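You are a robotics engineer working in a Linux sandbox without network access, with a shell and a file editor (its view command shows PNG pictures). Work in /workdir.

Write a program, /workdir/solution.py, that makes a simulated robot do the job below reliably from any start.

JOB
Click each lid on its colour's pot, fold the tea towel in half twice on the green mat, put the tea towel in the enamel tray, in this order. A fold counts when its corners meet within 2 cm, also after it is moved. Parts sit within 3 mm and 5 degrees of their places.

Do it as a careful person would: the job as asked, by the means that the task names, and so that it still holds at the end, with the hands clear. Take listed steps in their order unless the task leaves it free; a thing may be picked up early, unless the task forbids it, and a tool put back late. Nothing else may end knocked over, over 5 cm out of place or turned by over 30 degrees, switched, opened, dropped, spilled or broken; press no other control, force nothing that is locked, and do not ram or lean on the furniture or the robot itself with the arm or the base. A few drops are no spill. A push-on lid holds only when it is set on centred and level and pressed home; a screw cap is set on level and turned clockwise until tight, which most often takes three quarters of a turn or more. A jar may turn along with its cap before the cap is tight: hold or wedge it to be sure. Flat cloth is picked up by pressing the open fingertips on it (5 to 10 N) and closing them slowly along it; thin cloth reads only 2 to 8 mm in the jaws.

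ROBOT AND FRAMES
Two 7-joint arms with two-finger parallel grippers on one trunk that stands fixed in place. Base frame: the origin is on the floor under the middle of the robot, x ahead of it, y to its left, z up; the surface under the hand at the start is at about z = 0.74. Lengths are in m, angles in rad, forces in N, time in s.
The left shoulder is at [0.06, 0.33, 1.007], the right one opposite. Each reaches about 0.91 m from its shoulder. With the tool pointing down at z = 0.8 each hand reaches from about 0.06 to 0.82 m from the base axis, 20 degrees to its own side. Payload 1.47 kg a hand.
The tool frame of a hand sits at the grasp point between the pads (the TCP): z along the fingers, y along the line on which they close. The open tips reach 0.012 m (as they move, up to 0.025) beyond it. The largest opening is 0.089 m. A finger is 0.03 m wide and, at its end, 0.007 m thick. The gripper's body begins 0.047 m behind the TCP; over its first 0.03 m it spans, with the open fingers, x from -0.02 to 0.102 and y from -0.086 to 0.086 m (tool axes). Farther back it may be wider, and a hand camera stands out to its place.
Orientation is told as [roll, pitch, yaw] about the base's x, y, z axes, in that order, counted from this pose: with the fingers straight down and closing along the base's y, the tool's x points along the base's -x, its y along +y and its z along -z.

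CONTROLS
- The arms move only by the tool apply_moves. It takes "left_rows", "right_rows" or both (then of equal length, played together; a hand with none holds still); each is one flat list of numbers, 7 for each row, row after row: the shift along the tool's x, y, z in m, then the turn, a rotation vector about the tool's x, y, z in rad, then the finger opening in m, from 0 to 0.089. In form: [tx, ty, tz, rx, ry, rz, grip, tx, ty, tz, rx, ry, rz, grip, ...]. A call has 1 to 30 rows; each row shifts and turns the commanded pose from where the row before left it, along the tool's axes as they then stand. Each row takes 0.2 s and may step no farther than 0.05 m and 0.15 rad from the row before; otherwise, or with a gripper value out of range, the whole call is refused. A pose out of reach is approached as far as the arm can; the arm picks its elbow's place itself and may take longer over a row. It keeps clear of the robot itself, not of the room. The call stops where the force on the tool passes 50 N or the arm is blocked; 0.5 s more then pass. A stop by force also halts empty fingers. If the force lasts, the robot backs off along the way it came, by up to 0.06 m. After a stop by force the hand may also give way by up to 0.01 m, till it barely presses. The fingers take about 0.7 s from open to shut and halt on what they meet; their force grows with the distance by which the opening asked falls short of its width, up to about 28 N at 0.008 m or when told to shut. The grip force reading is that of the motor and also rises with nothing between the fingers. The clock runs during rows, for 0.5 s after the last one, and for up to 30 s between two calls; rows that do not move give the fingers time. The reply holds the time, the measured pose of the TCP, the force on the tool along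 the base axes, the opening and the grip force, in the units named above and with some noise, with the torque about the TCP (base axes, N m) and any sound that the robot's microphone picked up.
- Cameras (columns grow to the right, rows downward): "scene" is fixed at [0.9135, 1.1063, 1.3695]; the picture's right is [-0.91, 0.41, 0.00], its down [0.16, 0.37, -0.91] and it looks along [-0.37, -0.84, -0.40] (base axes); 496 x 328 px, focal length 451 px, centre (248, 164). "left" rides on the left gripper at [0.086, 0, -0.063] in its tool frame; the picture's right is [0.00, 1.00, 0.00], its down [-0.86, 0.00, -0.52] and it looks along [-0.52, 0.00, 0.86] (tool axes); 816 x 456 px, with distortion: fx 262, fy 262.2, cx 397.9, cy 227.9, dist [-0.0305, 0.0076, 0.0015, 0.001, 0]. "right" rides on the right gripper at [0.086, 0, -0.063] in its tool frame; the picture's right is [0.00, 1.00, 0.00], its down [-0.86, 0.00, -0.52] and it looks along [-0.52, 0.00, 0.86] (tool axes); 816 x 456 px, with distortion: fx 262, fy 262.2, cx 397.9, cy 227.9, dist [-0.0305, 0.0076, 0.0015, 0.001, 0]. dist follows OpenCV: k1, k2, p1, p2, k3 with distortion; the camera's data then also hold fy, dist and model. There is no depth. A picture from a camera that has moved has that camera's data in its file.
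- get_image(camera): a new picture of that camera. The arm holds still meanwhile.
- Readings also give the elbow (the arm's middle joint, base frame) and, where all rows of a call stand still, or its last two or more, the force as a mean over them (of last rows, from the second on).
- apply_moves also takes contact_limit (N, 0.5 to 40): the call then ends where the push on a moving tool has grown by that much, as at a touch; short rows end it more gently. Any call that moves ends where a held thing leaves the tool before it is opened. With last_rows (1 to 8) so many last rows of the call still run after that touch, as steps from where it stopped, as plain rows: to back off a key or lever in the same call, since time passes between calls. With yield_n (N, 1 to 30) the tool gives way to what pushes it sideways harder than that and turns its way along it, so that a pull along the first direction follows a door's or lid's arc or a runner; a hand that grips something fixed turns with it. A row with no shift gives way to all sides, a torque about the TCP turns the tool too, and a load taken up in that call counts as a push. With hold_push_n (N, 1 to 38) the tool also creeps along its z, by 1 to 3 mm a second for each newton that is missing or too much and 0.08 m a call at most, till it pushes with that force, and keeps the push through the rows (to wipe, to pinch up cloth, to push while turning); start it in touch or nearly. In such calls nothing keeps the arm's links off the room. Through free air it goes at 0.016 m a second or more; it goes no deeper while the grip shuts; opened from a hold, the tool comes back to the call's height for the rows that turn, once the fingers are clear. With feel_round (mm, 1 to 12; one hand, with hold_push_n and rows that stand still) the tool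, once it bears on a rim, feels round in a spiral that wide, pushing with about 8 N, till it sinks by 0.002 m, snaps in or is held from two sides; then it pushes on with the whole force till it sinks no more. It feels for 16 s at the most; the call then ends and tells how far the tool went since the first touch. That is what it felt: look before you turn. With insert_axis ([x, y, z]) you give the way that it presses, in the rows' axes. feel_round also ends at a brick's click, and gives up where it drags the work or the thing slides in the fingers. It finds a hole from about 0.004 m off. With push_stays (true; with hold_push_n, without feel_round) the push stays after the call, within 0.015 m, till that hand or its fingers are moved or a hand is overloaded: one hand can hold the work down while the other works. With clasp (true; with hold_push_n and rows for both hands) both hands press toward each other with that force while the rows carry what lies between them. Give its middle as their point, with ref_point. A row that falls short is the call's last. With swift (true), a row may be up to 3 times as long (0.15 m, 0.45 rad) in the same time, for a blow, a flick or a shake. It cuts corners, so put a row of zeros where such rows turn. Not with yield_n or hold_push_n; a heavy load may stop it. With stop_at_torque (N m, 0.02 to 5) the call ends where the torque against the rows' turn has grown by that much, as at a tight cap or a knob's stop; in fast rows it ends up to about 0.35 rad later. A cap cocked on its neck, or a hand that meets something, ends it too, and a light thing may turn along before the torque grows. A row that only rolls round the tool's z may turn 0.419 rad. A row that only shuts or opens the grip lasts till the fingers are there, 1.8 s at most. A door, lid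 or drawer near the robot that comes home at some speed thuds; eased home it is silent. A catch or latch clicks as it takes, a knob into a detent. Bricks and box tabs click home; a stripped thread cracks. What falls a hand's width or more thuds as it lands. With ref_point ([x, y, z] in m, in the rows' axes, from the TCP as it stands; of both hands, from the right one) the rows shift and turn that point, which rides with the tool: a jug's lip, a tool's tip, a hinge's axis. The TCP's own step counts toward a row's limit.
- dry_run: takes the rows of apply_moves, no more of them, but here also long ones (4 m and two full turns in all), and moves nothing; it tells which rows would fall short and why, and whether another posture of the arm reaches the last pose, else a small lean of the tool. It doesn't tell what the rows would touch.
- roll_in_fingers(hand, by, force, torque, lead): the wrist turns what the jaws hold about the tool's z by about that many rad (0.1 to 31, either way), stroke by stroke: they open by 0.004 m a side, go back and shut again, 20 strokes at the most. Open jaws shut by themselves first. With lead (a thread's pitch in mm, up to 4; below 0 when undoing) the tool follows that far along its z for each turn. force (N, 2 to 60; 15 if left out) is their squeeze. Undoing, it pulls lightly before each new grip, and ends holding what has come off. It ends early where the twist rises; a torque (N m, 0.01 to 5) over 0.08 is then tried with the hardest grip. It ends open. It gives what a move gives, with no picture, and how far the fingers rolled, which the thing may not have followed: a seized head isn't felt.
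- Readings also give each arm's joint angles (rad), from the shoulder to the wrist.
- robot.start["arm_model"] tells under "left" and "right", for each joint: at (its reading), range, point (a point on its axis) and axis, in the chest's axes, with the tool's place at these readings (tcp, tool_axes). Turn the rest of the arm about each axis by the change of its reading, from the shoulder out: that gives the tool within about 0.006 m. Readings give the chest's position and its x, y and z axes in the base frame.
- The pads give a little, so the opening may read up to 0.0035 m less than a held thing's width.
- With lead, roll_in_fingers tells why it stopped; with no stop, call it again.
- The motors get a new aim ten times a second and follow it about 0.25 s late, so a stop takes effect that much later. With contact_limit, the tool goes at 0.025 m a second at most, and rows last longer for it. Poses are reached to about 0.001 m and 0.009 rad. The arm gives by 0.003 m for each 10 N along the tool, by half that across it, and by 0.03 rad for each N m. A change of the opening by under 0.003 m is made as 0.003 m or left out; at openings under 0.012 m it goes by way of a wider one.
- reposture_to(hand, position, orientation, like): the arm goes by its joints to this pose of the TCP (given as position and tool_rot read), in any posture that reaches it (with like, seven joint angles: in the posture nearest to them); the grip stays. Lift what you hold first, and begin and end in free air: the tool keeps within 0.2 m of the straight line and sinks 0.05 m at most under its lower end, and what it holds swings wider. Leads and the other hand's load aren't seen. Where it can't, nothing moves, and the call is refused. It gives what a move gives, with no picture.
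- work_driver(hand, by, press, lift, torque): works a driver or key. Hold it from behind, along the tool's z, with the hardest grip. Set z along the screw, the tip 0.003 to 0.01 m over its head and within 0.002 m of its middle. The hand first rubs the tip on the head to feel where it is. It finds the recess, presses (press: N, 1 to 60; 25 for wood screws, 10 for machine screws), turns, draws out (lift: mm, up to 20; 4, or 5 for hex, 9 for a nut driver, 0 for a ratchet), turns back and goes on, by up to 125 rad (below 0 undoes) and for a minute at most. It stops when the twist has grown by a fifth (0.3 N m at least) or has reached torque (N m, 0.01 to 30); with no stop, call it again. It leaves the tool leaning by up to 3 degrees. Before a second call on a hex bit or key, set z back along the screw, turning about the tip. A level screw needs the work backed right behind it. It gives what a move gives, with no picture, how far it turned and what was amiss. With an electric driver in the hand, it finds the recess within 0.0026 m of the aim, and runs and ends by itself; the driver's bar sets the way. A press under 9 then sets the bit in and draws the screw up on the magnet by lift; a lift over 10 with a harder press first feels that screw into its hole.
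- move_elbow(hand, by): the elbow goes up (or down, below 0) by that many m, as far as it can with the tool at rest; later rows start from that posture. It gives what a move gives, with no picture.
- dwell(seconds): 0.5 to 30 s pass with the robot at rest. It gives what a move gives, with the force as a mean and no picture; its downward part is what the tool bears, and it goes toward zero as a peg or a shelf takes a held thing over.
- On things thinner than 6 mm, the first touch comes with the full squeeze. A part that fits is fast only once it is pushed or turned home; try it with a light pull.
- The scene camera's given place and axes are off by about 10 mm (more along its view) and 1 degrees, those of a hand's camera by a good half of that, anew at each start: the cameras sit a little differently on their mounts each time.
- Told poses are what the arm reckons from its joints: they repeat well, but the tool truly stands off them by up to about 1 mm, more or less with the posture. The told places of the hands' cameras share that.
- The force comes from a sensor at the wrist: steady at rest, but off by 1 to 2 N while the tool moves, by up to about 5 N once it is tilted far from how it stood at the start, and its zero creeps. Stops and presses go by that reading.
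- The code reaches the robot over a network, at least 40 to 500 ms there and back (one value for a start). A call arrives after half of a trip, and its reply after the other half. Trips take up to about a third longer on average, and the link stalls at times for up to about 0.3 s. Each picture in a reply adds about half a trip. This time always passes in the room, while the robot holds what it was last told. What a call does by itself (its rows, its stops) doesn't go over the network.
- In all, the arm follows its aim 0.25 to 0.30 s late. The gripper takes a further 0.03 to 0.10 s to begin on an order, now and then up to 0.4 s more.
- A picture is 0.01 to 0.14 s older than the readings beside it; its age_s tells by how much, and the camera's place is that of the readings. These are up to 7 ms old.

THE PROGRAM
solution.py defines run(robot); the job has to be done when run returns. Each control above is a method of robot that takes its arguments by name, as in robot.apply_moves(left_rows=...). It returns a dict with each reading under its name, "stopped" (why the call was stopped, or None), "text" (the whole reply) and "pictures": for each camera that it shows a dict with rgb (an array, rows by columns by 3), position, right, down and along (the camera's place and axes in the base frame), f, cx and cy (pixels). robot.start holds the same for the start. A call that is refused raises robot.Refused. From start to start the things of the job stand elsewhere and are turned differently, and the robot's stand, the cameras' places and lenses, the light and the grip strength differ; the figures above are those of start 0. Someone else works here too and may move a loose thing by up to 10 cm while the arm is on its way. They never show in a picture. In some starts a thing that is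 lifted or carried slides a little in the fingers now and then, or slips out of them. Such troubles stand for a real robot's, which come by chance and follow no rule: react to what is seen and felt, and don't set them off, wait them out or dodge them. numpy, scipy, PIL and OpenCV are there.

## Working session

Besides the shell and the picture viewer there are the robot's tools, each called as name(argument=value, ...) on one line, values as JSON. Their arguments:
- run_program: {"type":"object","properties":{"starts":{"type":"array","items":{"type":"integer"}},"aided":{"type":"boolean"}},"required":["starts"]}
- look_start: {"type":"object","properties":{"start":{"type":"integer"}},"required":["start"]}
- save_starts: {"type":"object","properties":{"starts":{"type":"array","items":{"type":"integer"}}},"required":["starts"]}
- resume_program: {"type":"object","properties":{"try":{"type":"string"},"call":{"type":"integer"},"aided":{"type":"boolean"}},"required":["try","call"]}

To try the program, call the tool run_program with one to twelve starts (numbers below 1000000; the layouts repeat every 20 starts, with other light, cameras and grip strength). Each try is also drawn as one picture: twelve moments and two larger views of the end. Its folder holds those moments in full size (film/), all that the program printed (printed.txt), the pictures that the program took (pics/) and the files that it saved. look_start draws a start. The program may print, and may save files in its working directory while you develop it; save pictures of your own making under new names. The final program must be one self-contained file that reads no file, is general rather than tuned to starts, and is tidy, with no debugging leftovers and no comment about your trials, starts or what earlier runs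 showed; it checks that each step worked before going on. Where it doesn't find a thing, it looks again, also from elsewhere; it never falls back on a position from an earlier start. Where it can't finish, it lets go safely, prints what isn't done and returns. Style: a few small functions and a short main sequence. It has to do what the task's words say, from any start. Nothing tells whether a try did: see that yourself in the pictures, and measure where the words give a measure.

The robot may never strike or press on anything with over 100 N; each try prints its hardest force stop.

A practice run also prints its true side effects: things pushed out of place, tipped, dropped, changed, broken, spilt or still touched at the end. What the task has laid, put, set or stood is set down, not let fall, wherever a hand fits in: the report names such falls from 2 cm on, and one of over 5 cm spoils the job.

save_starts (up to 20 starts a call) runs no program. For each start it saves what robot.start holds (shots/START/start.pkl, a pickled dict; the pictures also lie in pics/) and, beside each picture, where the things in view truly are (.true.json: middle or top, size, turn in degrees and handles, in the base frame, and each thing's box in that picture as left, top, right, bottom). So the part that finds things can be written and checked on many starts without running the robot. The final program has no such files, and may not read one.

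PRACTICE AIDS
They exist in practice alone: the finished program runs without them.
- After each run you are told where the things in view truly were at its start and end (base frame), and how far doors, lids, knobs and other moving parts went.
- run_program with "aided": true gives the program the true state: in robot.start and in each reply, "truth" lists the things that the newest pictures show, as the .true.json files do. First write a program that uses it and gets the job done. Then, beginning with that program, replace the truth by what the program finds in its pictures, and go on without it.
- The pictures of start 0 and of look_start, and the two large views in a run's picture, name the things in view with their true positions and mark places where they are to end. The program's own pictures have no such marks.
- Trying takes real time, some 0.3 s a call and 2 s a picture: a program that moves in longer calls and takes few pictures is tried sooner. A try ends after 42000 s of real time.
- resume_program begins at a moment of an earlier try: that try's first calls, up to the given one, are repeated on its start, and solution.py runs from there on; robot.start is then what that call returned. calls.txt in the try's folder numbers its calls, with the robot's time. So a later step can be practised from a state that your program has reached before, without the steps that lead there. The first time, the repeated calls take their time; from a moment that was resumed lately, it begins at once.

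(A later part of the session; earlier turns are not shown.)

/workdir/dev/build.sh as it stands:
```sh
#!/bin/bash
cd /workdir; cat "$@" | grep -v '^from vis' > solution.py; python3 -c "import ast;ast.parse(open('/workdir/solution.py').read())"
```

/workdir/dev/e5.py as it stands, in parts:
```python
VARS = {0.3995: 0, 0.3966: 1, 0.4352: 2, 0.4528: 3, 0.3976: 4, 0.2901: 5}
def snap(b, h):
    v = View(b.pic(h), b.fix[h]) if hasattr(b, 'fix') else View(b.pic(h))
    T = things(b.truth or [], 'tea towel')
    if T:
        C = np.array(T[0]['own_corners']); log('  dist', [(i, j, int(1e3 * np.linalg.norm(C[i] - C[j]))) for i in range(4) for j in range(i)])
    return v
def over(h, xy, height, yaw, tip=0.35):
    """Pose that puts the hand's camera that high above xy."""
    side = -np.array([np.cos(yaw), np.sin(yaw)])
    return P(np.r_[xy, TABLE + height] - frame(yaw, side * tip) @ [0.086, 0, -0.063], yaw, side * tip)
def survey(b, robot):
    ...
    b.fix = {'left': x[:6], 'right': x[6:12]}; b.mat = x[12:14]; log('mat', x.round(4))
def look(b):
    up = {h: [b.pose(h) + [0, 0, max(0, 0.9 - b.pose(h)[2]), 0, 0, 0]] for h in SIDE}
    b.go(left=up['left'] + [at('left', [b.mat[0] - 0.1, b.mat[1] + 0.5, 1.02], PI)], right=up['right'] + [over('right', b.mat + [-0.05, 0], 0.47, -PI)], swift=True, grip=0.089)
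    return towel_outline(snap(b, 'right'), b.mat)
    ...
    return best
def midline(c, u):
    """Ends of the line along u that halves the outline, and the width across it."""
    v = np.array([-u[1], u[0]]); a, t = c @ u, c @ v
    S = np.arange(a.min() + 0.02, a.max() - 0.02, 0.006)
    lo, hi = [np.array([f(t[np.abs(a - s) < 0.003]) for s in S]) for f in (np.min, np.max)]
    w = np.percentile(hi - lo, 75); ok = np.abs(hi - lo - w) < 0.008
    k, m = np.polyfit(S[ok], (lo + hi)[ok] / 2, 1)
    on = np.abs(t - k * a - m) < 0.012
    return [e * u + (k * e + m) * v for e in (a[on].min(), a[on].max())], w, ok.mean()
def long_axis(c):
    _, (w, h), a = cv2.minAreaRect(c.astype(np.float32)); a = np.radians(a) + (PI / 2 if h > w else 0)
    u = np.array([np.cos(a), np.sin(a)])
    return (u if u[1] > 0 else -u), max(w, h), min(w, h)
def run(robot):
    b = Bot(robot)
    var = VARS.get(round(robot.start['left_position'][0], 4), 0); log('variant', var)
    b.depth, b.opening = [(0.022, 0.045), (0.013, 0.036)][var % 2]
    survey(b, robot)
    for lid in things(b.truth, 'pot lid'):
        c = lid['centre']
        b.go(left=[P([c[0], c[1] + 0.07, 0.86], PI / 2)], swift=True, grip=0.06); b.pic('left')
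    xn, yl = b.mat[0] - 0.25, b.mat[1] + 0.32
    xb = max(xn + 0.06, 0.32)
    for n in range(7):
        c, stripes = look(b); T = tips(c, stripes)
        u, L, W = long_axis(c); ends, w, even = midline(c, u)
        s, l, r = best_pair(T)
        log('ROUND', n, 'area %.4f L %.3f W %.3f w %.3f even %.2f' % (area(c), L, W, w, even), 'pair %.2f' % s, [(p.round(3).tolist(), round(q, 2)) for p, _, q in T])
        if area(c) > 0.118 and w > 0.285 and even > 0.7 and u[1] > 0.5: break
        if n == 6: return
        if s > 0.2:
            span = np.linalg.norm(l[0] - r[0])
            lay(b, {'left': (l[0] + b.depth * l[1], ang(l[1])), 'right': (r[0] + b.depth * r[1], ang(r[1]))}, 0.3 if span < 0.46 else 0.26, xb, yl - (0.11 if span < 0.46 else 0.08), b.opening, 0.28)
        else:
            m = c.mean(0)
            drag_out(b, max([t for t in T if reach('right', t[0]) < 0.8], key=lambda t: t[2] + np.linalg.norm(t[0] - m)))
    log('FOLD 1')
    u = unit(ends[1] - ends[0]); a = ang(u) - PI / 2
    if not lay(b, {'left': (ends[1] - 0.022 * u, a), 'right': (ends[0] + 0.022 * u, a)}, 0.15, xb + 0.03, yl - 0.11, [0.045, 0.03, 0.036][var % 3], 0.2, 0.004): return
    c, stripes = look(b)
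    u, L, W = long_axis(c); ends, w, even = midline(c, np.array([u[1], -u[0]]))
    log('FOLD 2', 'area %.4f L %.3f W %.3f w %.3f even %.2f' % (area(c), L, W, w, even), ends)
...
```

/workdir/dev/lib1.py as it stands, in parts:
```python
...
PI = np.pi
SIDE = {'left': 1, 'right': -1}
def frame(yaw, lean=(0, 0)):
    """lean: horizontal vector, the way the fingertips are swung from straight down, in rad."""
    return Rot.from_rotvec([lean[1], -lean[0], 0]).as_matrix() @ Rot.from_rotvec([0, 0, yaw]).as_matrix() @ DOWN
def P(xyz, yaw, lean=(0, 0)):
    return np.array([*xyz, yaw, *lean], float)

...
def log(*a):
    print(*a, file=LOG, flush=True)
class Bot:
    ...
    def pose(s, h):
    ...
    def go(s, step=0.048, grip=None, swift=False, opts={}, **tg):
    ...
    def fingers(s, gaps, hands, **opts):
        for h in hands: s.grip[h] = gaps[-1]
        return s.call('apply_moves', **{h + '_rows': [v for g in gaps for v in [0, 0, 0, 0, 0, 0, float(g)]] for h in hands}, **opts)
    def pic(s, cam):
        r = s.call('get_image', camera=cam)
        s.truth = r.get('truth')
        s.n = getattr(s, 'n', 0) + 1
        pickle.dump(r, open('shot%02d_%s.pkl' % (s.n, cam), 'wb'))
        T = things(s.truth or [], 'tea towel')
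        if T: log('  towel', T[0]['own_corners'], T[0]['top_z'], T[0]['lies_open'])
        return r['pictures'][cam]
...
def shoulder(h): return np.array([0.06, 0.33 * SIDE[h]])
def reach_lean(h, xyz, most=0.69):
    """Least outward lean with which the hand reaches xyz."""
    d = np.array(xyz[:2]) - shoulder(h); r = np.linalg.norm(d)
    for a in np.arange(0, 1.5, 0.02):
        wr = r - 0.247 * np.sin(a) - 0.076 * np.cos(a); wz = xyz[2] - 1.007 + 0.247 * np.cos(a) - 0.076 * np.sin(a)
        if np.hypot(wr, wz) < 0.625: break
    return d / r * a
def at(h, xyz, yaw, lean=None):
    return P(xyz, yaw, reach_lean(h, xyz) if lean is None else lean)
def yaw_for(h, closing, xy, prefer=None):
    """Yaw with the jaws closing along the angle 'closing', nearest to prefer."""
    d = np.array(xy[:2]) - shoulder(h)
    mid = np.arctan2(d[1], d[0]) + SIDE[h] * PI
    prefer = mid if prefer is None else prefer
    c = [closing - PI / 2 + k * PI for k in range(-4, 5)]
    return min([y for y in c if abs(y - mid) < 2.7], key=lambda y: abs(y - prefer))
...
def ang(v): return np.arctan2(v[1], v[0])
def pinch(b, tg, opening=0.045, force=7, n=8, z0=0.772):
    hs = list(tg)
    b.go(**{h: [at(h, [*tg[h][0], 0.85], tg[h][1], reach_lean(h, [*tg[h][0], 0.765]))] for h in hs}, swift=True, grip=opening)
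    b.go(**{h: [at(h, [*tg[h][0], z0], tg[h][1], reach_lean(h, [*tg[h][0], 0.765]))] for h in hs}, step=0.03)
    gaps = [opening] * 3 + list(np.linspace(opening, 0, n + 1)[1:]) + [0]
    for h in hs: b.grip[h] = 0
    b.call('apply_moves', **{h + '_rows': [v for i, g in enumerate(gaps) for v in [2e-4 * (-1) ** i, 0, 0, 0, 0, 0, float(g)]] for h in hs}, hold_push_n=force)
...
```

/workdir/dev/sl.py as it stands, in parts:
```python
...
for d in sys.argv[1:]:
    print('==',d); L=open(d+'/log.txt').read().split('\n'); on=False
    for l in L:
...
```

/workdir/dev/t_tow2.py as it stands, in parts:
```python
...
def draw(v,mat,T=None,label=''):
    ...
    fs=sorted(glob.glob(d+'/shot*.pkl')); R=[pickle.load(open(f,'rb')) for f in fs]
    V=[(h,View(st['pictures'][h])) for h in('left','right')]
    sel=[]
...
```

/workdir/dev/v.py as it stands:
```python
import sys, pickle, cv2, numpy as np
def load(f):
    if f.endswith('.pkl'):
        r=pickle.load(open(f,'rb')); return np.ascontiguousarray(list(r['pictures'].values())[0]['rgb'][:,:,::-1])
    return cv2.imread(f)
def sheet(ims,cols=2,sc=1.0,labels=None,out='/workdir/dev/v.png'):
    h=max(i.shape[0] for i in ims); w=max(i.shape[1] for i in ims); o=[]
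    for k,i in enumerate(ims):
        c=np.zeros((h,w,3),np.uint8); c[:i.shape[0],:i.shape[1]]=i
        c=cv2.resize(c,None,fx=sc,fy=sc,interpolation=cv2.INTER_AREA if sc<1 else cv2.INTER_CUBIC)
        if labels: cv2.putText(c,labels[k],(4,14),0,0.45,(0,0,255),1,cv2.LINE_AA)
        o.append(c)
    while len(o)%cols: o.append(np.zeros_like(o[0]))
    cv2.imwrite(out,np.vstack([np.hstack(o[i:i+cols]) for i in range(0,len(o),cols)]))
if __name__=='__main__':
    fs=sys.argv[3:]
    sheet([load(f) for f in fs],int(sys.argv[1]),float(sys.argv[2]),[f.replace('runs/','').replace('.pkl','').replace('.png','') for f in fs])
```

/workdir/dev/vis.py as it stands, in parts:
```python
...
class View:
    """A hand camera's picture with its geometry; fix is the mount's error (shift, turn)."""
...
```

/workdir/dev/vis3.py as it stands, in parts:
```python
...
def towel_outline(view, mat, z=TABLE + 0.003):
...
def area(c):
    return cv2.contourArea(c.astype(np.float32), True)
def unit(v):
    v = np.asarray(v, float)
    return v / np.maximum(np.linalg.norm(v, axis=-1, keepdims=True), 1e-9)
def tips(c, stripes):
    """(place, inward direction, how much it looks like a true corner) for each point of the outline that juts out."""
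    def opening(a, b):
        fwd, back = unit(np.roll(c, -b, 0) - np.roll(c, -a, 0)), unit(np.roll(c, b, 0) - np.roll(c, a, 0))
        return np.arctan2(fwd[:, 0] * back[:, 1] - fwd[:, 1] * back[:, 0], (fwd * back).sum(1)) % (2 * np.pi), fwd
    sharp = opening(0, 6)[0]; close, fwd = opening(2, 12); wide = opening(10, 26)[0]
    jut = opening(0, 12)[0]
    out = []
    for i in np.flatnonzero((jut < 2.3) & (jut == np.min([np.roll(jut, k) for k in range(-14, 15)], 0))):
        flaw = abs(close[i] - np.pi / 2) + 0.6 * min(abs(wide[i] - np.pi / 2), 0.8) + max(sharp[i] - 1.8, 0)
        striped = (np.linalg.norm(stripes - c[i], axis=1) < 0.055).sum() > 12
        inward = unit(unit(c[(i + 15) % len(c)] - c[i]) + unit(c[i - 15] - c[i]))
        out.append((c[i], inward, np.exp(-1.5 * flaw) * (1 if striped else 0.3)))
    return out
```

View /workdir/dev/v.png

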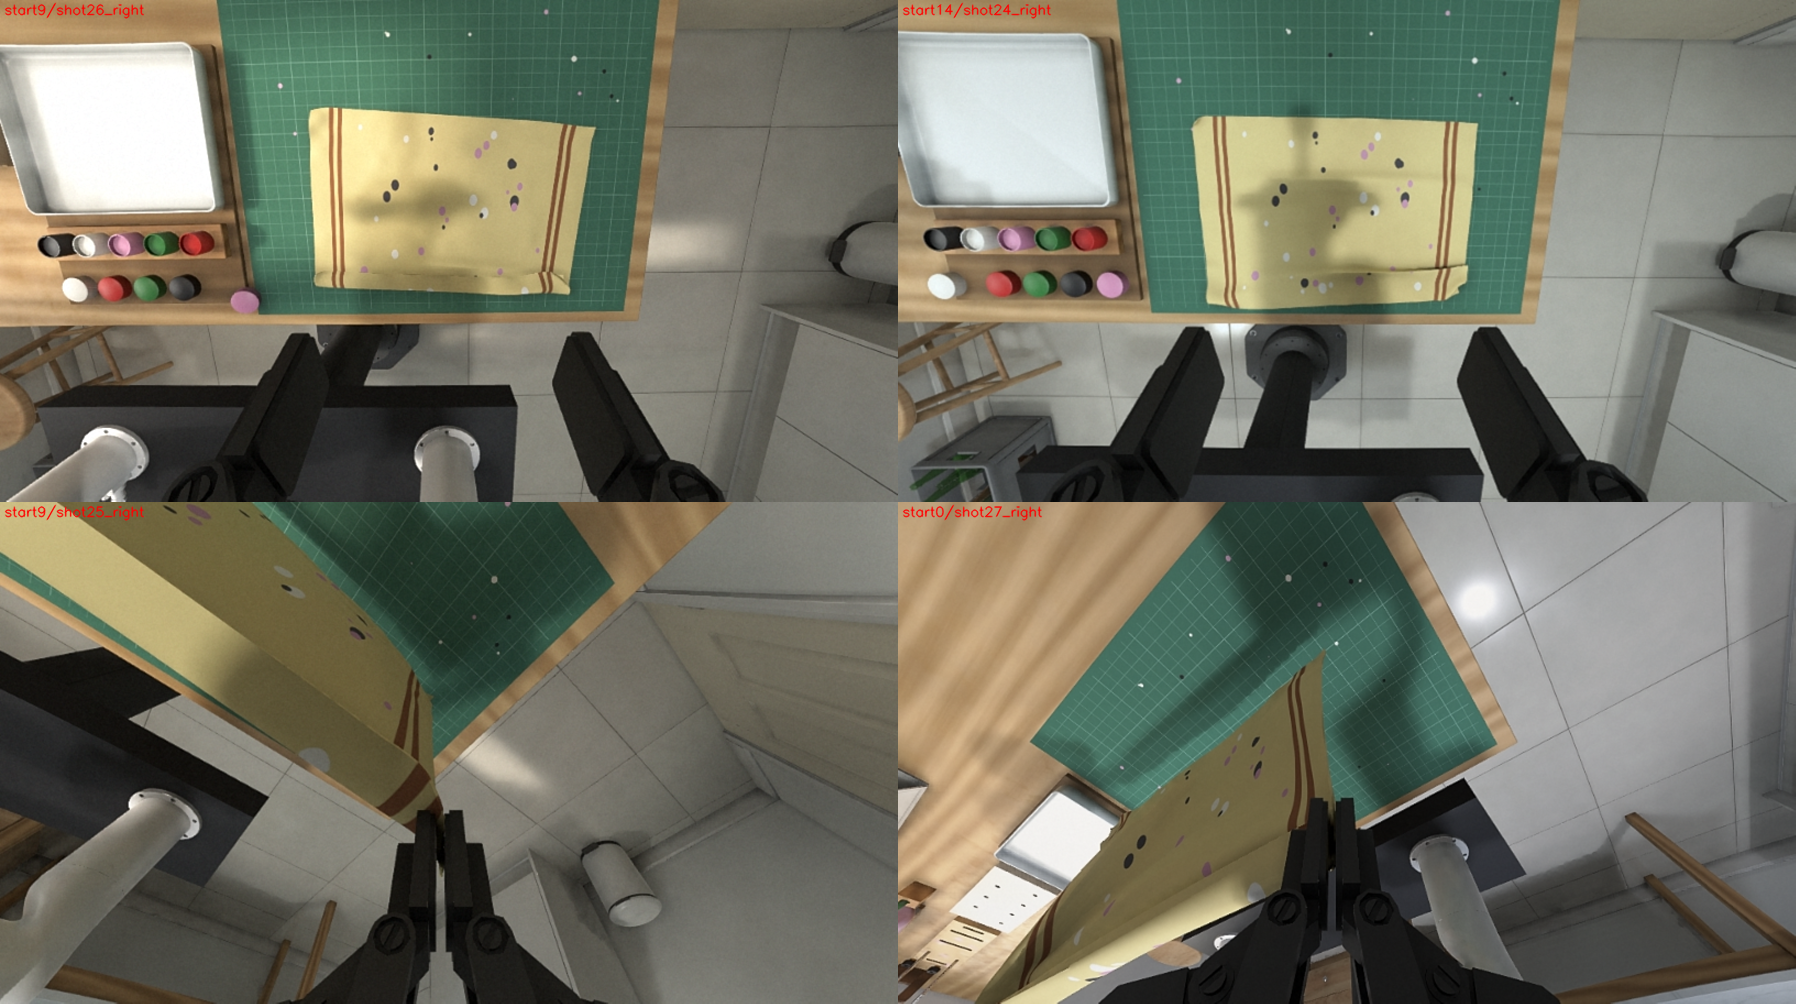

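```bash
cd /workdir && python3 - <<'E'
s=open('dev/lib1.py').read()
s=s.replace("if np.hypot(wr, wz) < 0.625: break","if np.hypot(wr, wz) < 0.635: break")
s=s.replace("""    return P(xyz, yaw, reach_lean(h, xyz) if lean is None else lean)""","""    lean = reach_lean(h, xyz) if lean is None else lean
    return P(np.array(xyz) - 0.024 * (frame(yaw, lean)[:, 2] + [0, 0, 1]), yaw, lean)""")
open('dev/lib1.py','w').write(s)
s=open('dev/vis3.py').read()
s=s.replace("jut = opening(0, 12)[0]","jut = 0.7 * opening(0, 10)[0] + 0.3 * opening(0, 25)[0]").replace("(jut < 2.3)","(jut < 2.55)")
open('dev/vis3.py','w').write(s)
s=open('dev/e5.py').read()
head=s[:s.index("def look(b)")]
mid=s[s.index("def midline"):s.index("def run(robot)")]
tail=s[s.index("    c, stripes = look(b)\n    u, L, W = long_axis(c); ends, w, even = midline(c, np.array([u[1], -u[0]]))"):]
new='''def look(b, hand='right'):
    free = [h for h in SIDE if b.grip[h] > 0]
    to = {'left': at('left', [b.mat[0] - 0.1, b.mat[1] + 0.5, 1.02], PI), 'right': over('right', b.mat + [-0.05, 0], 0.47, -PI)}
    if hand == 'left': to['left'] = over('left', b.mat + [-0.08, 0.17], 0.4, PI)
    b.go(**{h: [b.pose(h) + [0, 0, max(0, 0.9 - b.pose(h)[2]), 0, 0, 0], to[h]] for h in free}, swift=True, grip=0.089)
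    return towel_outline(snap(b, hand), b.mat)
def reach(h, xy): return np.linalg.norm(xy - shoulder(h))
def holding(b, hs):
    return all(b.grip[h] == 0 and b.last[h + '_finger_gap'] > 0.0006 for h in hs)
def let_go(b, hs, back=(0, 0)):
    b.fingers([0.015, 0.03], hs)
    b.go(**{h: [b.pose(h) + [*back, 0.04, 0, 0, 0]] for h in hs}, step=0.02)
def take(b, h, tip, prefer=None):
    p = tip[0] + b.depth * tip[1]
    pinch(b, {h: (p, yaw_for(h, ang(tip[1]), p, prefer))}, 2 * b.depth, z0=0.776)
    if holding(b, [h]): return True
    log('MISSED', h); let_go(b, [h]); return False
def drag_out(b, d):
    xe, yl = max(b.mat[0] - 0.14, 0.36), b.mat[1] + 0.32
    p = b.pose('right'); y0 = p[3]
    yr = min([y0 + PI / 2 - ang(d) + k * 2 * PI for k in (-1, 0, 1)], key=lambda y: abs(y + PI))
    if not -5.4 < yr < -0.9: yr = -PI
    b.go(right=[at('right', [*(p[:2] + b.mat) / 2, 1.05], y0), at('right', [xe + 0.08, yl - 0.09, 1.31], yr)])
    if not holding(b, ['right']): return False
    b.go(right=[at('right', [xe + 0.08, yl - 0.09, 1.27], yr), at('right', [xe, yl - 0.62, 0.81], yr), at('right', [xe, yl - 0.66, 0.8], yr)])
    return holding(b, ['right'])
def lay(b, depth, xb, extra, slack):
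    p = {h: b.pose(h) for h in SIDE}
    span = (p['left'] - p['right'])[:2]; turn = PI / 2 - ang(span); span = np.linalg.norm(span)
    yaw = {h: p[h][3] + turn for h in SIDE}
    yleft = b.mat[1] + 0.32 - (0.11 if span < 0.44 else 0.08)
    y = {'left': yleft, 'right': yleft - span + 0.012}
    far = min(xb + depth + extra, 0.06 + np.sqrt(0.85 ** 2 - (0.33 - yleft) ** 2))
    top = 0.765 + depth
    in_ = unit(p['left'][:2] - p['right'][:2]) * 0.006
    b.go(**{h: [at(h, [*(p[h][:2] - SIDE[h] * in_), 0.84], p[h][3]), at(h, [far - 0.08, y[h], top + 0.05], yaw[h])] for h in SIDE})
    if not holding(b, SIDE): log('LOST'); return 0
    p0 = b.pose('right')
    b.go(right=[p0 - [0, 0.1, 0, 0, 0, 0]], step=0.005, opts=dict(contact_limit=2.0))
    if not holding(b, SIDE): log('LOST'); return 0
    y['right'] += b.pose('right')[1] - p0[1] + slack; log('span', span, y['left'] - y['right'])
    b.pic('scene'); snap(b, 'right')
    if y['left'] - y['right'] > 0.44 + slack and depth > 0.27: top -= 0.06
    way = [(far, top + 0.03), (far - 0.01, top), (xb + 0.04, 0.795), (xb, 0.774)]
    b.go(**{h: [at(h, [x, y[h], z], yaw[h]) for x, z in way] for h in SIDE})
    return y['left'] - y['right'] + slack if holding(b, SIDE) else 0
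def put_down(b):
    hs = [h for h in SIDE if b.grip[h] == 0]
    for h in hs:
        if holding(b, [h]): b.go(**{h: [at(h, [*(b.mat + [-0.12, 0.15 * SIDE[h]]), 0.79], b.pose(h)[3])]})
    if hs: let_go(b, hs)
def far_from(b, T, h):
    other = b.pose('left' if h == 'right' else 'right')[:2]
    return [(t, np.linalg.norm(t[0] - other)) for t in T if np.linalg.norm(t[0] - other) > 0.3 and reach(h, t[0] + b.depth * t[1]) < 0.72]
def spread(b, c, stripes, xb):
    m = c.mean(0)
    tip = max([t for t in tips(c, stripes) if reach('right', t[0]) < 0.72], key=lambda t: t[2] + np.linalg.norm(t[0] - m))
    log('TIP', tip)
    if not take(b, 'right', tip) or not drag_out(b, tip[1]): return
    for _ in range(2):
        T = far_from(b, tips(*look(b, 'left')), 'left'); log('TAILS', [(t[0].round(3).tolist(), round(t[2], 2), round(d, 3)) for t, d in T])
        if not T: return
        if take(b, 'left', max(T, key=lambda a: np.sqrt(a[0][2]) + 2 * a[1])[0], PI): break
    else: return
    for n in range(3):
        if holding(b, ['right']):
            span = lay(b, 0.3, xb, 0.12, 0.01)
            if not span: return
            if 0.37 < span < 0.44: return let_go(b, list(SIDE))
            let_go(b, ['right'])
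        T = far_from(b, tips(*look(b)), 'right'); log('PEAKS', [(t[0].round(3).tolist(), round(t[2], 2), round(d, 3)) for t, d in T])
        if not T or n == 2: return
        take(b, 'right', max(T, key=lambda a: np.sqrt(a[0][2]) - abs(a[1] - 0.4) / 0.1)[0], -PI + 0.5)
def fold_grips(c, u, half):
    v = np.array([u[1], -u[0]]); a, t = c @ u, c @ v
    out = {}
    for h in SIDE:
        e = a * SIDE[h]; end = np.percentile(e, 95)
        far = np.median([t[np.abs(e - end + k) < 0.003].max() for k in np.arange(0.025, 0.061, 0.005)])
        edge = e[np.abs(t - far + half) < 0.01].max()
        out[h] = (edge - 0.022) * SIDE[h] * u + (far - half) * v
    return out
'''
run='''def run(robot):
    b = Bot(robot)
    var = VARS.get(round(robot.start['left_position'][0], 4), 0); log('variant', var)
    b.depth = 0.023
    survey(b, robot)
    xn, yl = b.mat[0] - 0.25, b.mat[1] + 0.32
    xb = np.clip(xn + 0.04, 0.3, 0.51)
    for n in range(4):
        c, stripes = look(b)
        u, L, W = long_axis(c); ends, w, even = midline(c, u)
        log('ROUND', n, 'area %.4f L %.3f W %.3f w %.3f even %.2f' % (area(c), L, W, w, even))
        if area(c) > 0.115 and w > 0.27 and u[1] > 0.5: break
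        if n == 3: return
        spread(b, c, stripes, xb)
        put_down(b)
    log('FOLD 1')
    g = fold_grips(c, u, 0.158); a = ang(g['left'] - g['right']) - PI / 2
    pinch(b, {h: (g[h], yaw_for(h, a, g[h], SIDE[h] * PI + 0.3)) for h in SIDE}, [0.045, 0.03, 0.036][var % 3])
    if not lay(b, 0.15, xb + 0.04, 0.1, 0.005): return
    let_go(b, list(SIDE))
'''
open('dev/e6.py','w').write(head+new+mid+run+tail)
E
dev/build.sh dev/lib1.py dev/vis.py dev/vis2.py dev/vis3.py dev/e6.py; grep -n "^def \|^class " solution.py | wc -l
```

```text
52
```

run_program(starts=[0,1,3,9,14,17], aided=true)

```text
start 0: the program ran to its end; ended at 178 s after 97 calls; force stops 0; side effects: none; picture: runs/007_start0/film.png
truly, at the start (base frame, m): pot lid middle [0.307, 0.209, 0.757], turned -90.0 degrees; pot lid middle [0.296, 0.409, 0.757], turned -54.0 degrees; pot lid middle [0.307, 0.147, 0.757], turned -90.0 degrees; pot lid middle [0.307, 0.27, 0.757], turned -90.0 degrees; pot lid middle [0.307, 0.332, 0.757], turned -90.0 degrees; tea towel middle [0.379, -0.346, 0.761], its own corners [[0.412, -0.306, 0.741], [0.424, -0.482, 0.745], [0.39, -0.353, 0.796], [0.312, -0.227, 0.741]], 25% lying open; green mat top [0.5, -0.22, 0.74], turned 90.0 degrees; enamel tray top [0.55, 0.27, 0.753], turned -90.0 degrees; finger paint set middle [0.385, 0.27, 0.769], turned -90.0 degrees; finger paint board middle [0.475, 0.27, 0.744], turned -90.0 degrees; enamel tray middle [0.55, 0.27, 0.761], turned -90.0 degrees
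truly, at the end (base frame, m): pot lid middle [0.307, 0.209, 0.757], turned -90.0 degrees; pot lid middle [0.296, 0.409, 0.757], turned -54.0 degrees; pot lid middle [0.307, 0.147, 0.757], turned -90.0 degrees; pot lid middle [0.307, 0.27, 0.757], turned -90.0 degrees; pot lid middle [0.307, 0.332, 0.757], turned -90.0 degrees; tea towel middle [0.526, 0.219, 0.765], its own corners [[0.653, 0.238, 0.754], [0.609, 0.194, 0.754], [0.482, 0.049, 0.742], [0.443, 0.124, 0.795]], 30% lying open; green mat top [0.5, -0.22, 0.74], turned 90.0 degrees; enamel tray top [0.55, 0.27, 0.753], turned -90.0 degrees; finger paint set middle [0.385, 0.27, 0.769], turned -90.0 degrees; finger paint board middle [0.475, 0.27, 0.744], turned -90.0 degrees; enamel tray middle [0.55, 0.27, 0.761], turned -90.0 degrees; drying rack middle [0.58, 0.615, 0.754], turned -90.0 degrees

start 1: the program ran to its end; ended at 285 s after 144 calls; force stops 0; side effects: none; picture: runs/007_start1/film.png
truly, at the start (base frame, m): pot lid middle [0.407, 0.208, 0.757], turned -90.0 degrees; pot lid middle [0.39, 0.431, 0.754], turned 35.0 degrees; pot lid middle [0.364, 0.133, 0.754], turned 26.0 degrees; pot lid middle [0.407, 0.27, 0.757], turned -90.0 degrees; pot lid middle [0.407, 0.332, 0.757], turned -90.0 degrees; tea towel middle [0.472, -0.37, 0.763], its own corners [[0.468, -0.334, 0.741], [0.554, -0.488, 0.745], [0.518, -0.411, 0.796], [0.357, -0.278, 0.743]], 25% lying open; green mat top [0.6, -0.22, 0.74], turned 90.0 degrees; enamel tray top [0.65, 0.27, 0.753], turned -90.0 degrees; finger paint set middle [0.485, 0.27, 0.769], turned -90.0 degrees; finger paint board middle [0.575, 0.27, 0.744], turned -90.0 degrees; enamel tray middle [0.65, 0.27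, 0.761], turned -90.0 degrees
truly, at the end (base frame, m): pot lid middle [0.407, 0.208, 0.757], turned -90.0 degrees; pot lid middle [0.39, 0.431, 0.754], turned 35.0 degrees; pot lid middle [0.364, 0.133, 0.754], turned 26.0 degrees; pot lid middle [0.407, 0.27, 0.757], turned -90.0 degrees; pot lid middle [0.407, 0.332, 0.757], turned -90.0 degrees; tea towel middle [0.45, -0.228, 0.746], its own corners [[0.553, -0.327, 0.741], [0.489, -0.052, 0.742], [0.63, -0.133, 0.746], [0.394, -0.479, 0.744]], 51% lying open; green mat top [0.6, -0.22, 0.74], turned 90.0 degrees; enamel tray top [0.65, 0.27, 0.753], turned -90.0 degrees; finger paint set middle [0.485, 0.27, 0.769], turned -90.0 degrees; finger paint board middle [0.575, 0.27, 0.744], turned -90.0 degrees; enamel tray middle [0.65, 0.27, 0.761], turned -90.0 degrees
truly, parts that move: light switch rocker turns from -7 (shut) to 7 (open) degrees: 7 at the start, 7 to 7 on the way, 7 at the end

start 3: the program ran to its end; ended at 281 s after 139 calls; force stops 0; side effects: none; picture: runs/007_start3/film.png
truly, at the start (base frame, m): pot lid middle [0.357, 0.209, 0.757], turned -90.0 degrees; pot lid middle [0.337, 0.433, 0.754], turned 119.0 degrees; pot lid middle [0.324, 0.128, 0.755], turned -28.0 degrees; pot lid middle [0.357, 0.27, 0.757], turned -90.0 degrees; pot lid middle [0.357, 0.332, 0.757], turned -90.0 degrees; tea towel middle [0.414, -0.411, 0.76], its own corners [[0.416, -0.376, 0.741], [0.51, -0.512, 0.744], [0.457, -0.446, 0.791], [0.299, -0.308, 0.741]], 28% lying open; green mat top [0.55, -0.22, 0.74], turned 90.0 degrees; enamel tray top [0.6, 0.27, 0.753], turned -90.0 degrees; finger paint set middle [0.435, 0.27, 0.769], turned -90.0 degrees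; finger paint board middle [0.525, 0.27, 0.744], turned -90.0 degrees; enamel tray middle [0.6, 0.27, 0.761], turned -90.0 degrees
truly, at the end (base frame, m): pot lid middle [0.357, 0.209, 0.757], turned -90.0 degrees; pot lid middle [0.337, 0.433, 0.754], turned 119.0 degrees; pot lid middle [0.324, 0.128, 0.755], turned -28.0 degrees; pot lid middle [0.357, 0.27, 0.757], turned -90.0 degrees; pot lid middle [0.357, 0.332, 0.757], turned -90.0 degrees; tea towel middle [0.44, -0.191, 0.742], its own corners [[0.361, 0.004, 0.755], [0.355, -0.391, 0.743], [0.586, -0.403, 0.755], [0.57, 0.021, 0.757]], 84% lying open; green mat top [0.55, -0.22, 0.74], turned 90.0 degrees; enamel tray top [0.6, 0.27, 0.753], turned -90.0 degrees; finger paint set middle [0.435, 0.27, 0.769], turned -90.0 degrees; finger paint board middle [0.525, 0.27, 0.744], turned -90.0 degrees; enamel tray middle [0.6, 0.27, 0.761], turned -90.0 degrees

start 9: the program ran to its end; ended at 187 s after 84 calls; force stops 0; side effects: none; picture: runs/007_start9/film.png
truly, at the start (base frame, m): pot lid middle [0.407, 0.109, 0.757], turned -90.0 degrees; pot lid middle [0.407, 0.293, 0.757], turned -90.0 degrees; pot lid middle [0.382, 0.009, 0.754], turned -22.0 degrees; pot lid middle [0.407, 0.17, 0.757], turned -90.0 degrees; pot lid middle [0.407, 0.232, 0.757], turned -90.0 degrees; tea towel middle [0.476, -0.511, 0.762], its own corners [[0.499, -0.46, 0.741], [0.525, -0.644, 0.743], [0.503, -0.571, 0.791], [0.409, -0.383, 0.741]], 27% lying open; green mat top [0.6, -0.32, 0.74], turned 90.0 degrees; enamel tray top [0.65, 0.17, 0.753], turned -90.0 degrees; finger paint set middle [0.485, 0.17, 0.769], turned -90.0 degrees; finger paint board middle [0.575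, 0.17, 0.744], turned -90.0 degrees; enamel tray middle [0.65, 0.17, 0.761], turned -90.0 degrees
truly, at the end (base frame, m): pot lid middle [0.407, 0.109, 0.757], turned -90.0 degrees; pot lid middle [0.407, 0.293, 0.757], turned -90.0 degrees; pot lid middle [0.382, 0.009, 0.754], turned -22.0 degrees; pot lid middle [0.407, 0.17, 0.757], turned -90.0 degrees; pot lid middle [0.407, 0.232, 0.757], turned -90.0 degrees; tea towel middle [0.495, -0.425, 0.753], its own corners [[0.573, -0.363, 0.761], [0.478, -0.465, 0.779], [0.445, -0.445, 0.749], [0.532, -0.215, 0.744]], 36% lying open; green mat top [0.6, -0.32, 0.74], turned 90.0 degrees; enamel tray top [0.65, 0.17, 0.753], turned -90.0 degrees; finger paint set middle [0.485, 0.17, 0.769], turned -90.0 degrees; finger paint board middle [0.575, 0.17, 0.744], turned -90.0 degrees; enamel tray middle [0.65, 0.17, 0.761], turned -90.0 degrees

start 14: the program ran to its end; ended at 159 s after 72 calls; force stops 0; side effects: none; picture: runs/007_start14/film.png
truly, at the start (base frame, m): pot lid middle [0.557, 0.259, 0.757], turned -90.0 degrees; pot lid middle [0.554, 0.477, 0.757], turned 95.0 degrees; pot lid middle [0.557, 0.197, 0.757], turned -90.0 degrees; pot lid middle [0.557, 0.32, 0.757], turned -90.0 degrees; pot lid middle [0.557, 0.382, 0.757], turned -90.0 degrees; tea towel middle [0.632, -0.327, 0.759], its own corners [[0.641, -0.278, 0.741], [0.734, -0.42, 0.744], [0.678, -0.372, 0.801], [0.515, -0.228, 0.741]], 30% lying open; green mat top [0.75, -0.17, 0.74], turned 90.0 degrees; enamel tray top [0.8, 0.32, 0.753], turned -90.0 degrees; finger paint set middle [0.635, 0.32, 0.769], turned -90.0 degrees
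truly, at the end (base frame, m): pot lid middle [0.557, 0.259, 0.757], turned -90.0 degrees; pot lid middle [0.554, 0.477, 0.757], turned 95.0 degrees; pot lid middle [0.557, 0.197, 0.757], turned -90.0 degrees; pot lid middle [0.557, 0.32, 0.757], turned -90.0 degrees; pot lid middle [0.557, 0.382, 0.757], turned -90.0 degrees; tea towel middle [0.625, -0.126, 0.743], its own corners [[0.696, 0.034, 0.741], [0.8, -0.287, 0.741], [0.513, -0.361, 0.744], [0.543, 0.038, 0.742]], 81% lying open; green mat top [0.75, -0.17, 0.74], turned 90.0 degrees; enamel tray top [0.8, 0.32, 0.753], turned -90.0 degrees; finger paint set middle [0.635, 0.32, 0.769], turned -90.0 degrees; finger paint board middle [0.725, 0.32, 0.744], turned -90.0 degrees; enamel tray middle [0.8, 0.32, 0.761], turned -90.0 degrees

start 17: the program ran to its end; ended at 201 s after 82 calls; force stops 0; side effects: none; picture: runs/007_start17/film.png
truly, at the start (base frame, m): pot lid middle [0.257, 0.208, 0.757], turned -90.0 degrees; pot lid middle [0.261, 0.44, 0.754], turned -105.0 degrees; pot lid middle [0.247, 0.117, 0.757], turned 129.0 degrees; pot lid middle [0.257, 0.27, 0.757], turned -90.0 degrees; pot lid middle [0.257, 0.332, 0.757], turned -90.0 degrees; tea towel middle [0.331, -0.399, 0.759], its own corners [[0.323, -0.362, 0.741], [0.451, -0.472, 0.743], [0.372, -0.424, 0.793], [0.21, -0.346, 0.741]], 25% lying open; green mat top [0.45, -0.22, 0.74], turned 90.0 degrees; enamel tray top [0.5, 0.27, 0.753], turned -90.0 degrees; drying rack middle [0.53, 0.615, 0.754], turned -90.0 degrees; enamel tray middle [0.5, 0.27, 0.761], turned -90.0 degrees
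truly, at the end (base frame, m): pot lid middle [0.257, 0.208, 0.757], turned -90.0 degrees; pot lid middle [0.261, 0.44, 0.754], turned -105.0 degrees; pot lid middle [0.247, 0.117, 0.757], turned 129.0 degrees; pot lid middle [0.257, 0.27, 0.757], turned -90.0 degrees; pot lid middle [0.257, 0.332, 0.757], turned -90.0 degrees; tea towel middle [0.329, -0.258, 0.749], its own corners [[0.251, -0.037, 0.741], [0.495, -0.348, 0.743], [0.33, -0.397, 0.785], [0.244, -0.109, 0.755]], 42% lying open; green mat top [0.45, -0.22, 0.74], turned 90.0 degrees; enamel tray top [0.5, 0.27, 0.753], turned -90.0 degrees; finger paint set middle [0.335, 0.27, 0.769], turned -90.0 degrees; finger paint board middle [0.425, 0.27, 0.744], turned -90.0 degrees; enamel tray middle [0.5, 0.27, 0.761], turned -90.0 degrees
```

```bash
cd /workdir; cat > dev/rounds.py <<'E'
import sys,glob,pickle,re; sys.path.insert(0,'dev')
from t_tow2 import *
ims=[]; N=int(sys.argv[1])
for d in sys.argv[3:]:
    L=open(d+'/log.txt').read(); x=np.array(re.search(r'\nmat \[([^\]]*)\]',L).group(1).split(),float)
    row=[]
    for f in sorted(glob.glob(d+'/shot*t.pkl'))[9:]:
        h=f.split('_')[-1][:-4]
        r=pickle.load(open(f,'rb')); v=View(r['pictures'][h],x[6:12] if h=='right' else x[:6])
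        if r[h+'_finger_gap']>0.08 and v.R[0,2]>-0.3 and v.R[2,2]<-0.9:
            T=[t for t in r.get('truth',[]) if t['name']=='tea towel']
            row.append(draw(v,x[12:14],T[0] if T else None,f[9:-10])[90:])
            cv2.putText(row[-1],f[9:-4]+' t%.0f'%r['time_s'],(4,18),0,0.7,(0,0,255),2,cv2.LINE_AA)
    ims+=row+[np.zeros_like(row[0])]*(-len(row)%N)
sheet(ims,N,float(sys.argv[2]))
E
python3 dev/rounds.py 7 0.53 runs/007_start{0,1,3,9,14,17}; for s in 0 1 3 9 14 17; do echo == $s; grep -h "ROUND\|span\|LOST\|MISS\|FOLD\|CARRY" runs/007_start$s/log.txt | cut -c1-60 | sed -E 's/([0-9]\.[0-9]{3})[0-9]+/\1/g' | tr '\n' ';'; echo; done
```

```text
== 0
ROUND 0 area 0.035 L 0.275 W 0.178 w 0.166 even 0.40;span 0.455 0.484;MISSED right;span 0.343 0.355;ROUND 1 area 0.120 L 0.439 W 0.316 w 0.313 even 0.63;FOLD 1;span 0.378 0.397;FOLD 2 area 0.069 L 0.440 W 0.170 w 0.436 even 1.00 [array(;CARRY area 0.042 L 0.325 W 0.191 w 0.177 even 0.17 [array([;
== 1
ROUND 0 area 0.035 L 0.229 W 0.219 w 0.182 even 0.12;span 0.434 0.482;span 0.467 0.480;span 0.354 0.356;ROUND 1 area 0.050 L 0.324 W 0.258 w 0.205 even 0.04;span 0.440 0.460;span 0.395 0.400;ROUND 2 area 0.107 L 0.441 W 0.270 w 0.253 even 0.40;span 0.437 0.463;span 0.418 0.460;span 0.431 0.457;ROUND 3 area 0.072 L 0.463 W 0.237 w 0.206 even 0.23;
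== 3
ROUND 0 area 0.039 L 0.274 W 0.193 w 0.175 even 0.55;span 0.329 0.349;MISSED right;span 0.343 0.351;ROUND 1 area 0.062 L 0.305 W 0.301 w 0.276 even 0.13;span 0.460 0.470;span 0.346 0.351;span 0.394 0.459;ROUND 2 area 0.062 L 0.445 W 0.196 w 0.180 even 0.49;span 0.457 0.472;span 0.367 0.368;ROUND 3 area 0.114 L 0.441 W 0.274 w 0.268 even 1.00;
== 9
ROUND 0 area 0.039 L 0.281 W 0.191 w 0.173 even 0.54;span 0.410 0.433;span 0.438 0.454;span 0.389 0.416;ROUND 1 area 0.096 L 0.440 W 0.317 w 0.300 even 0.22;ROUND 2 area 0.055 L 0.304 W 0.236 w 0.230 even 0.38;ROUND 3 area 0.050 L 0.384 W 0.199 w 0.164 even 0.24;
== 14
ROUND 0 area 0.041 L 0.275 W 0.205 w 0.192 even 0.12;ROUND 1 area 0.044 L 0.365 W 0.158 w 0.149 even 0.44;ROUND 2 area 0.065 L 0.379 W 0.242 w 0.215 even 0.16;span 0.444 0.464;span 0.382 0.379;ROUND 3 area 0.112 L 0.429 W 0.316 w 0.288 even 0.18;
== 17
ROUND 0 area 0.034 L 0.274 W 0.176 w 0.169 even 0.50;span 0.316 0.349;span 0.344 0.366;ROUND 1 area 0.066 L 0.421 W 0.256 w 0.212 even 0.08;MISSED left;span 0.424 0.501;ROUND 2 area 0.055 L 0.404 W 0.214 w 0.181 even 0.33;MISSED right;ROUND 3 area 0.057 L 0.413 W 0.210 w 0.180 even 0.16;Traceback (most recent call last):
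  File "/workdir/dev/rounds.py", line 10, in <module>
    if r[h+'_finger_gap']>0.08 and v.R[0,2]>-0.3 and v.R[2,2]<-0.9:
       ~^^^^^^^^^^^^^^^^^
KeyError: 'right_finger_gap'
```

View /workdir/dev/v.png

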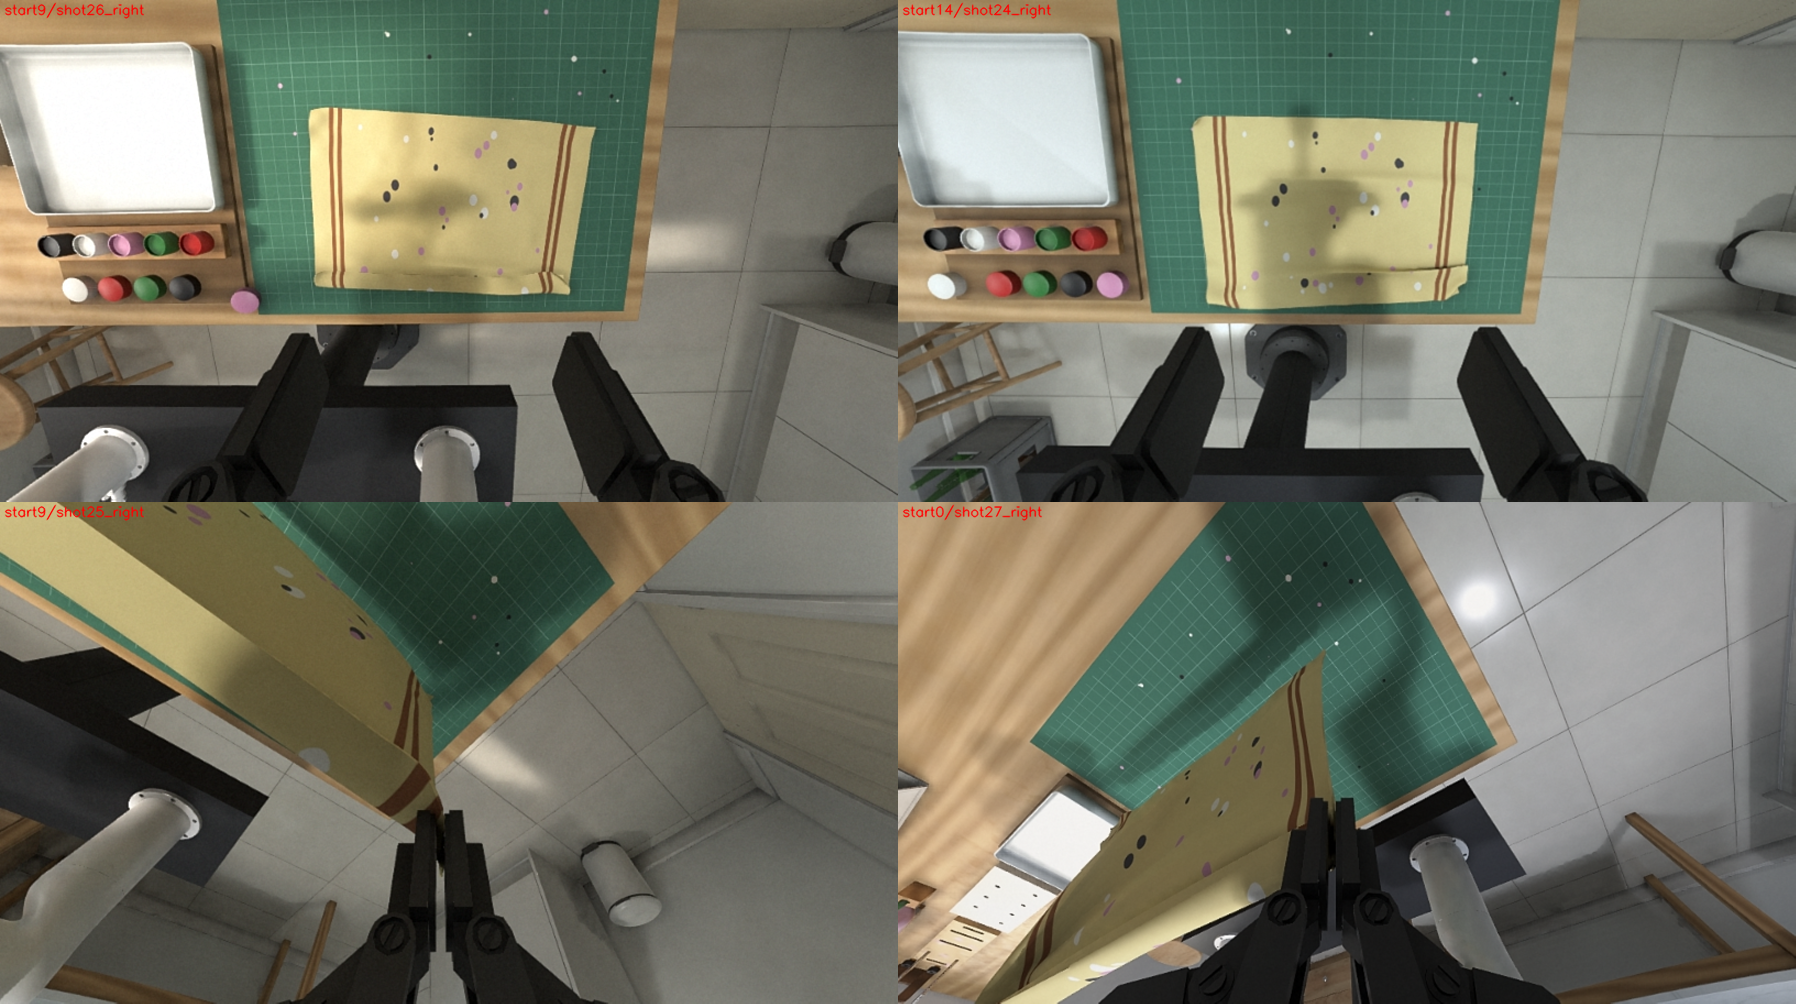

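```bash
cd /workdir && python3 - <<'E'
s=open('dev/rounds.py').read()
s=s.replace("if r[h+'_finger_gap']>0.08 and v.R[0,2]>-0.3 and v.R[2,2]<-0.9:","if abs(v.R[0,2]+0.2)<0.03 and abs(v.R[1,2])<0.03:").replace("+' t%.0f'%r['time_s']","")
open('dev/rounds.py','w').write(s)
E
python3 dev/rounds.py 7 0.53 runs/007_start{0,1,3,9,14,17}
```

```text
(no output)
```

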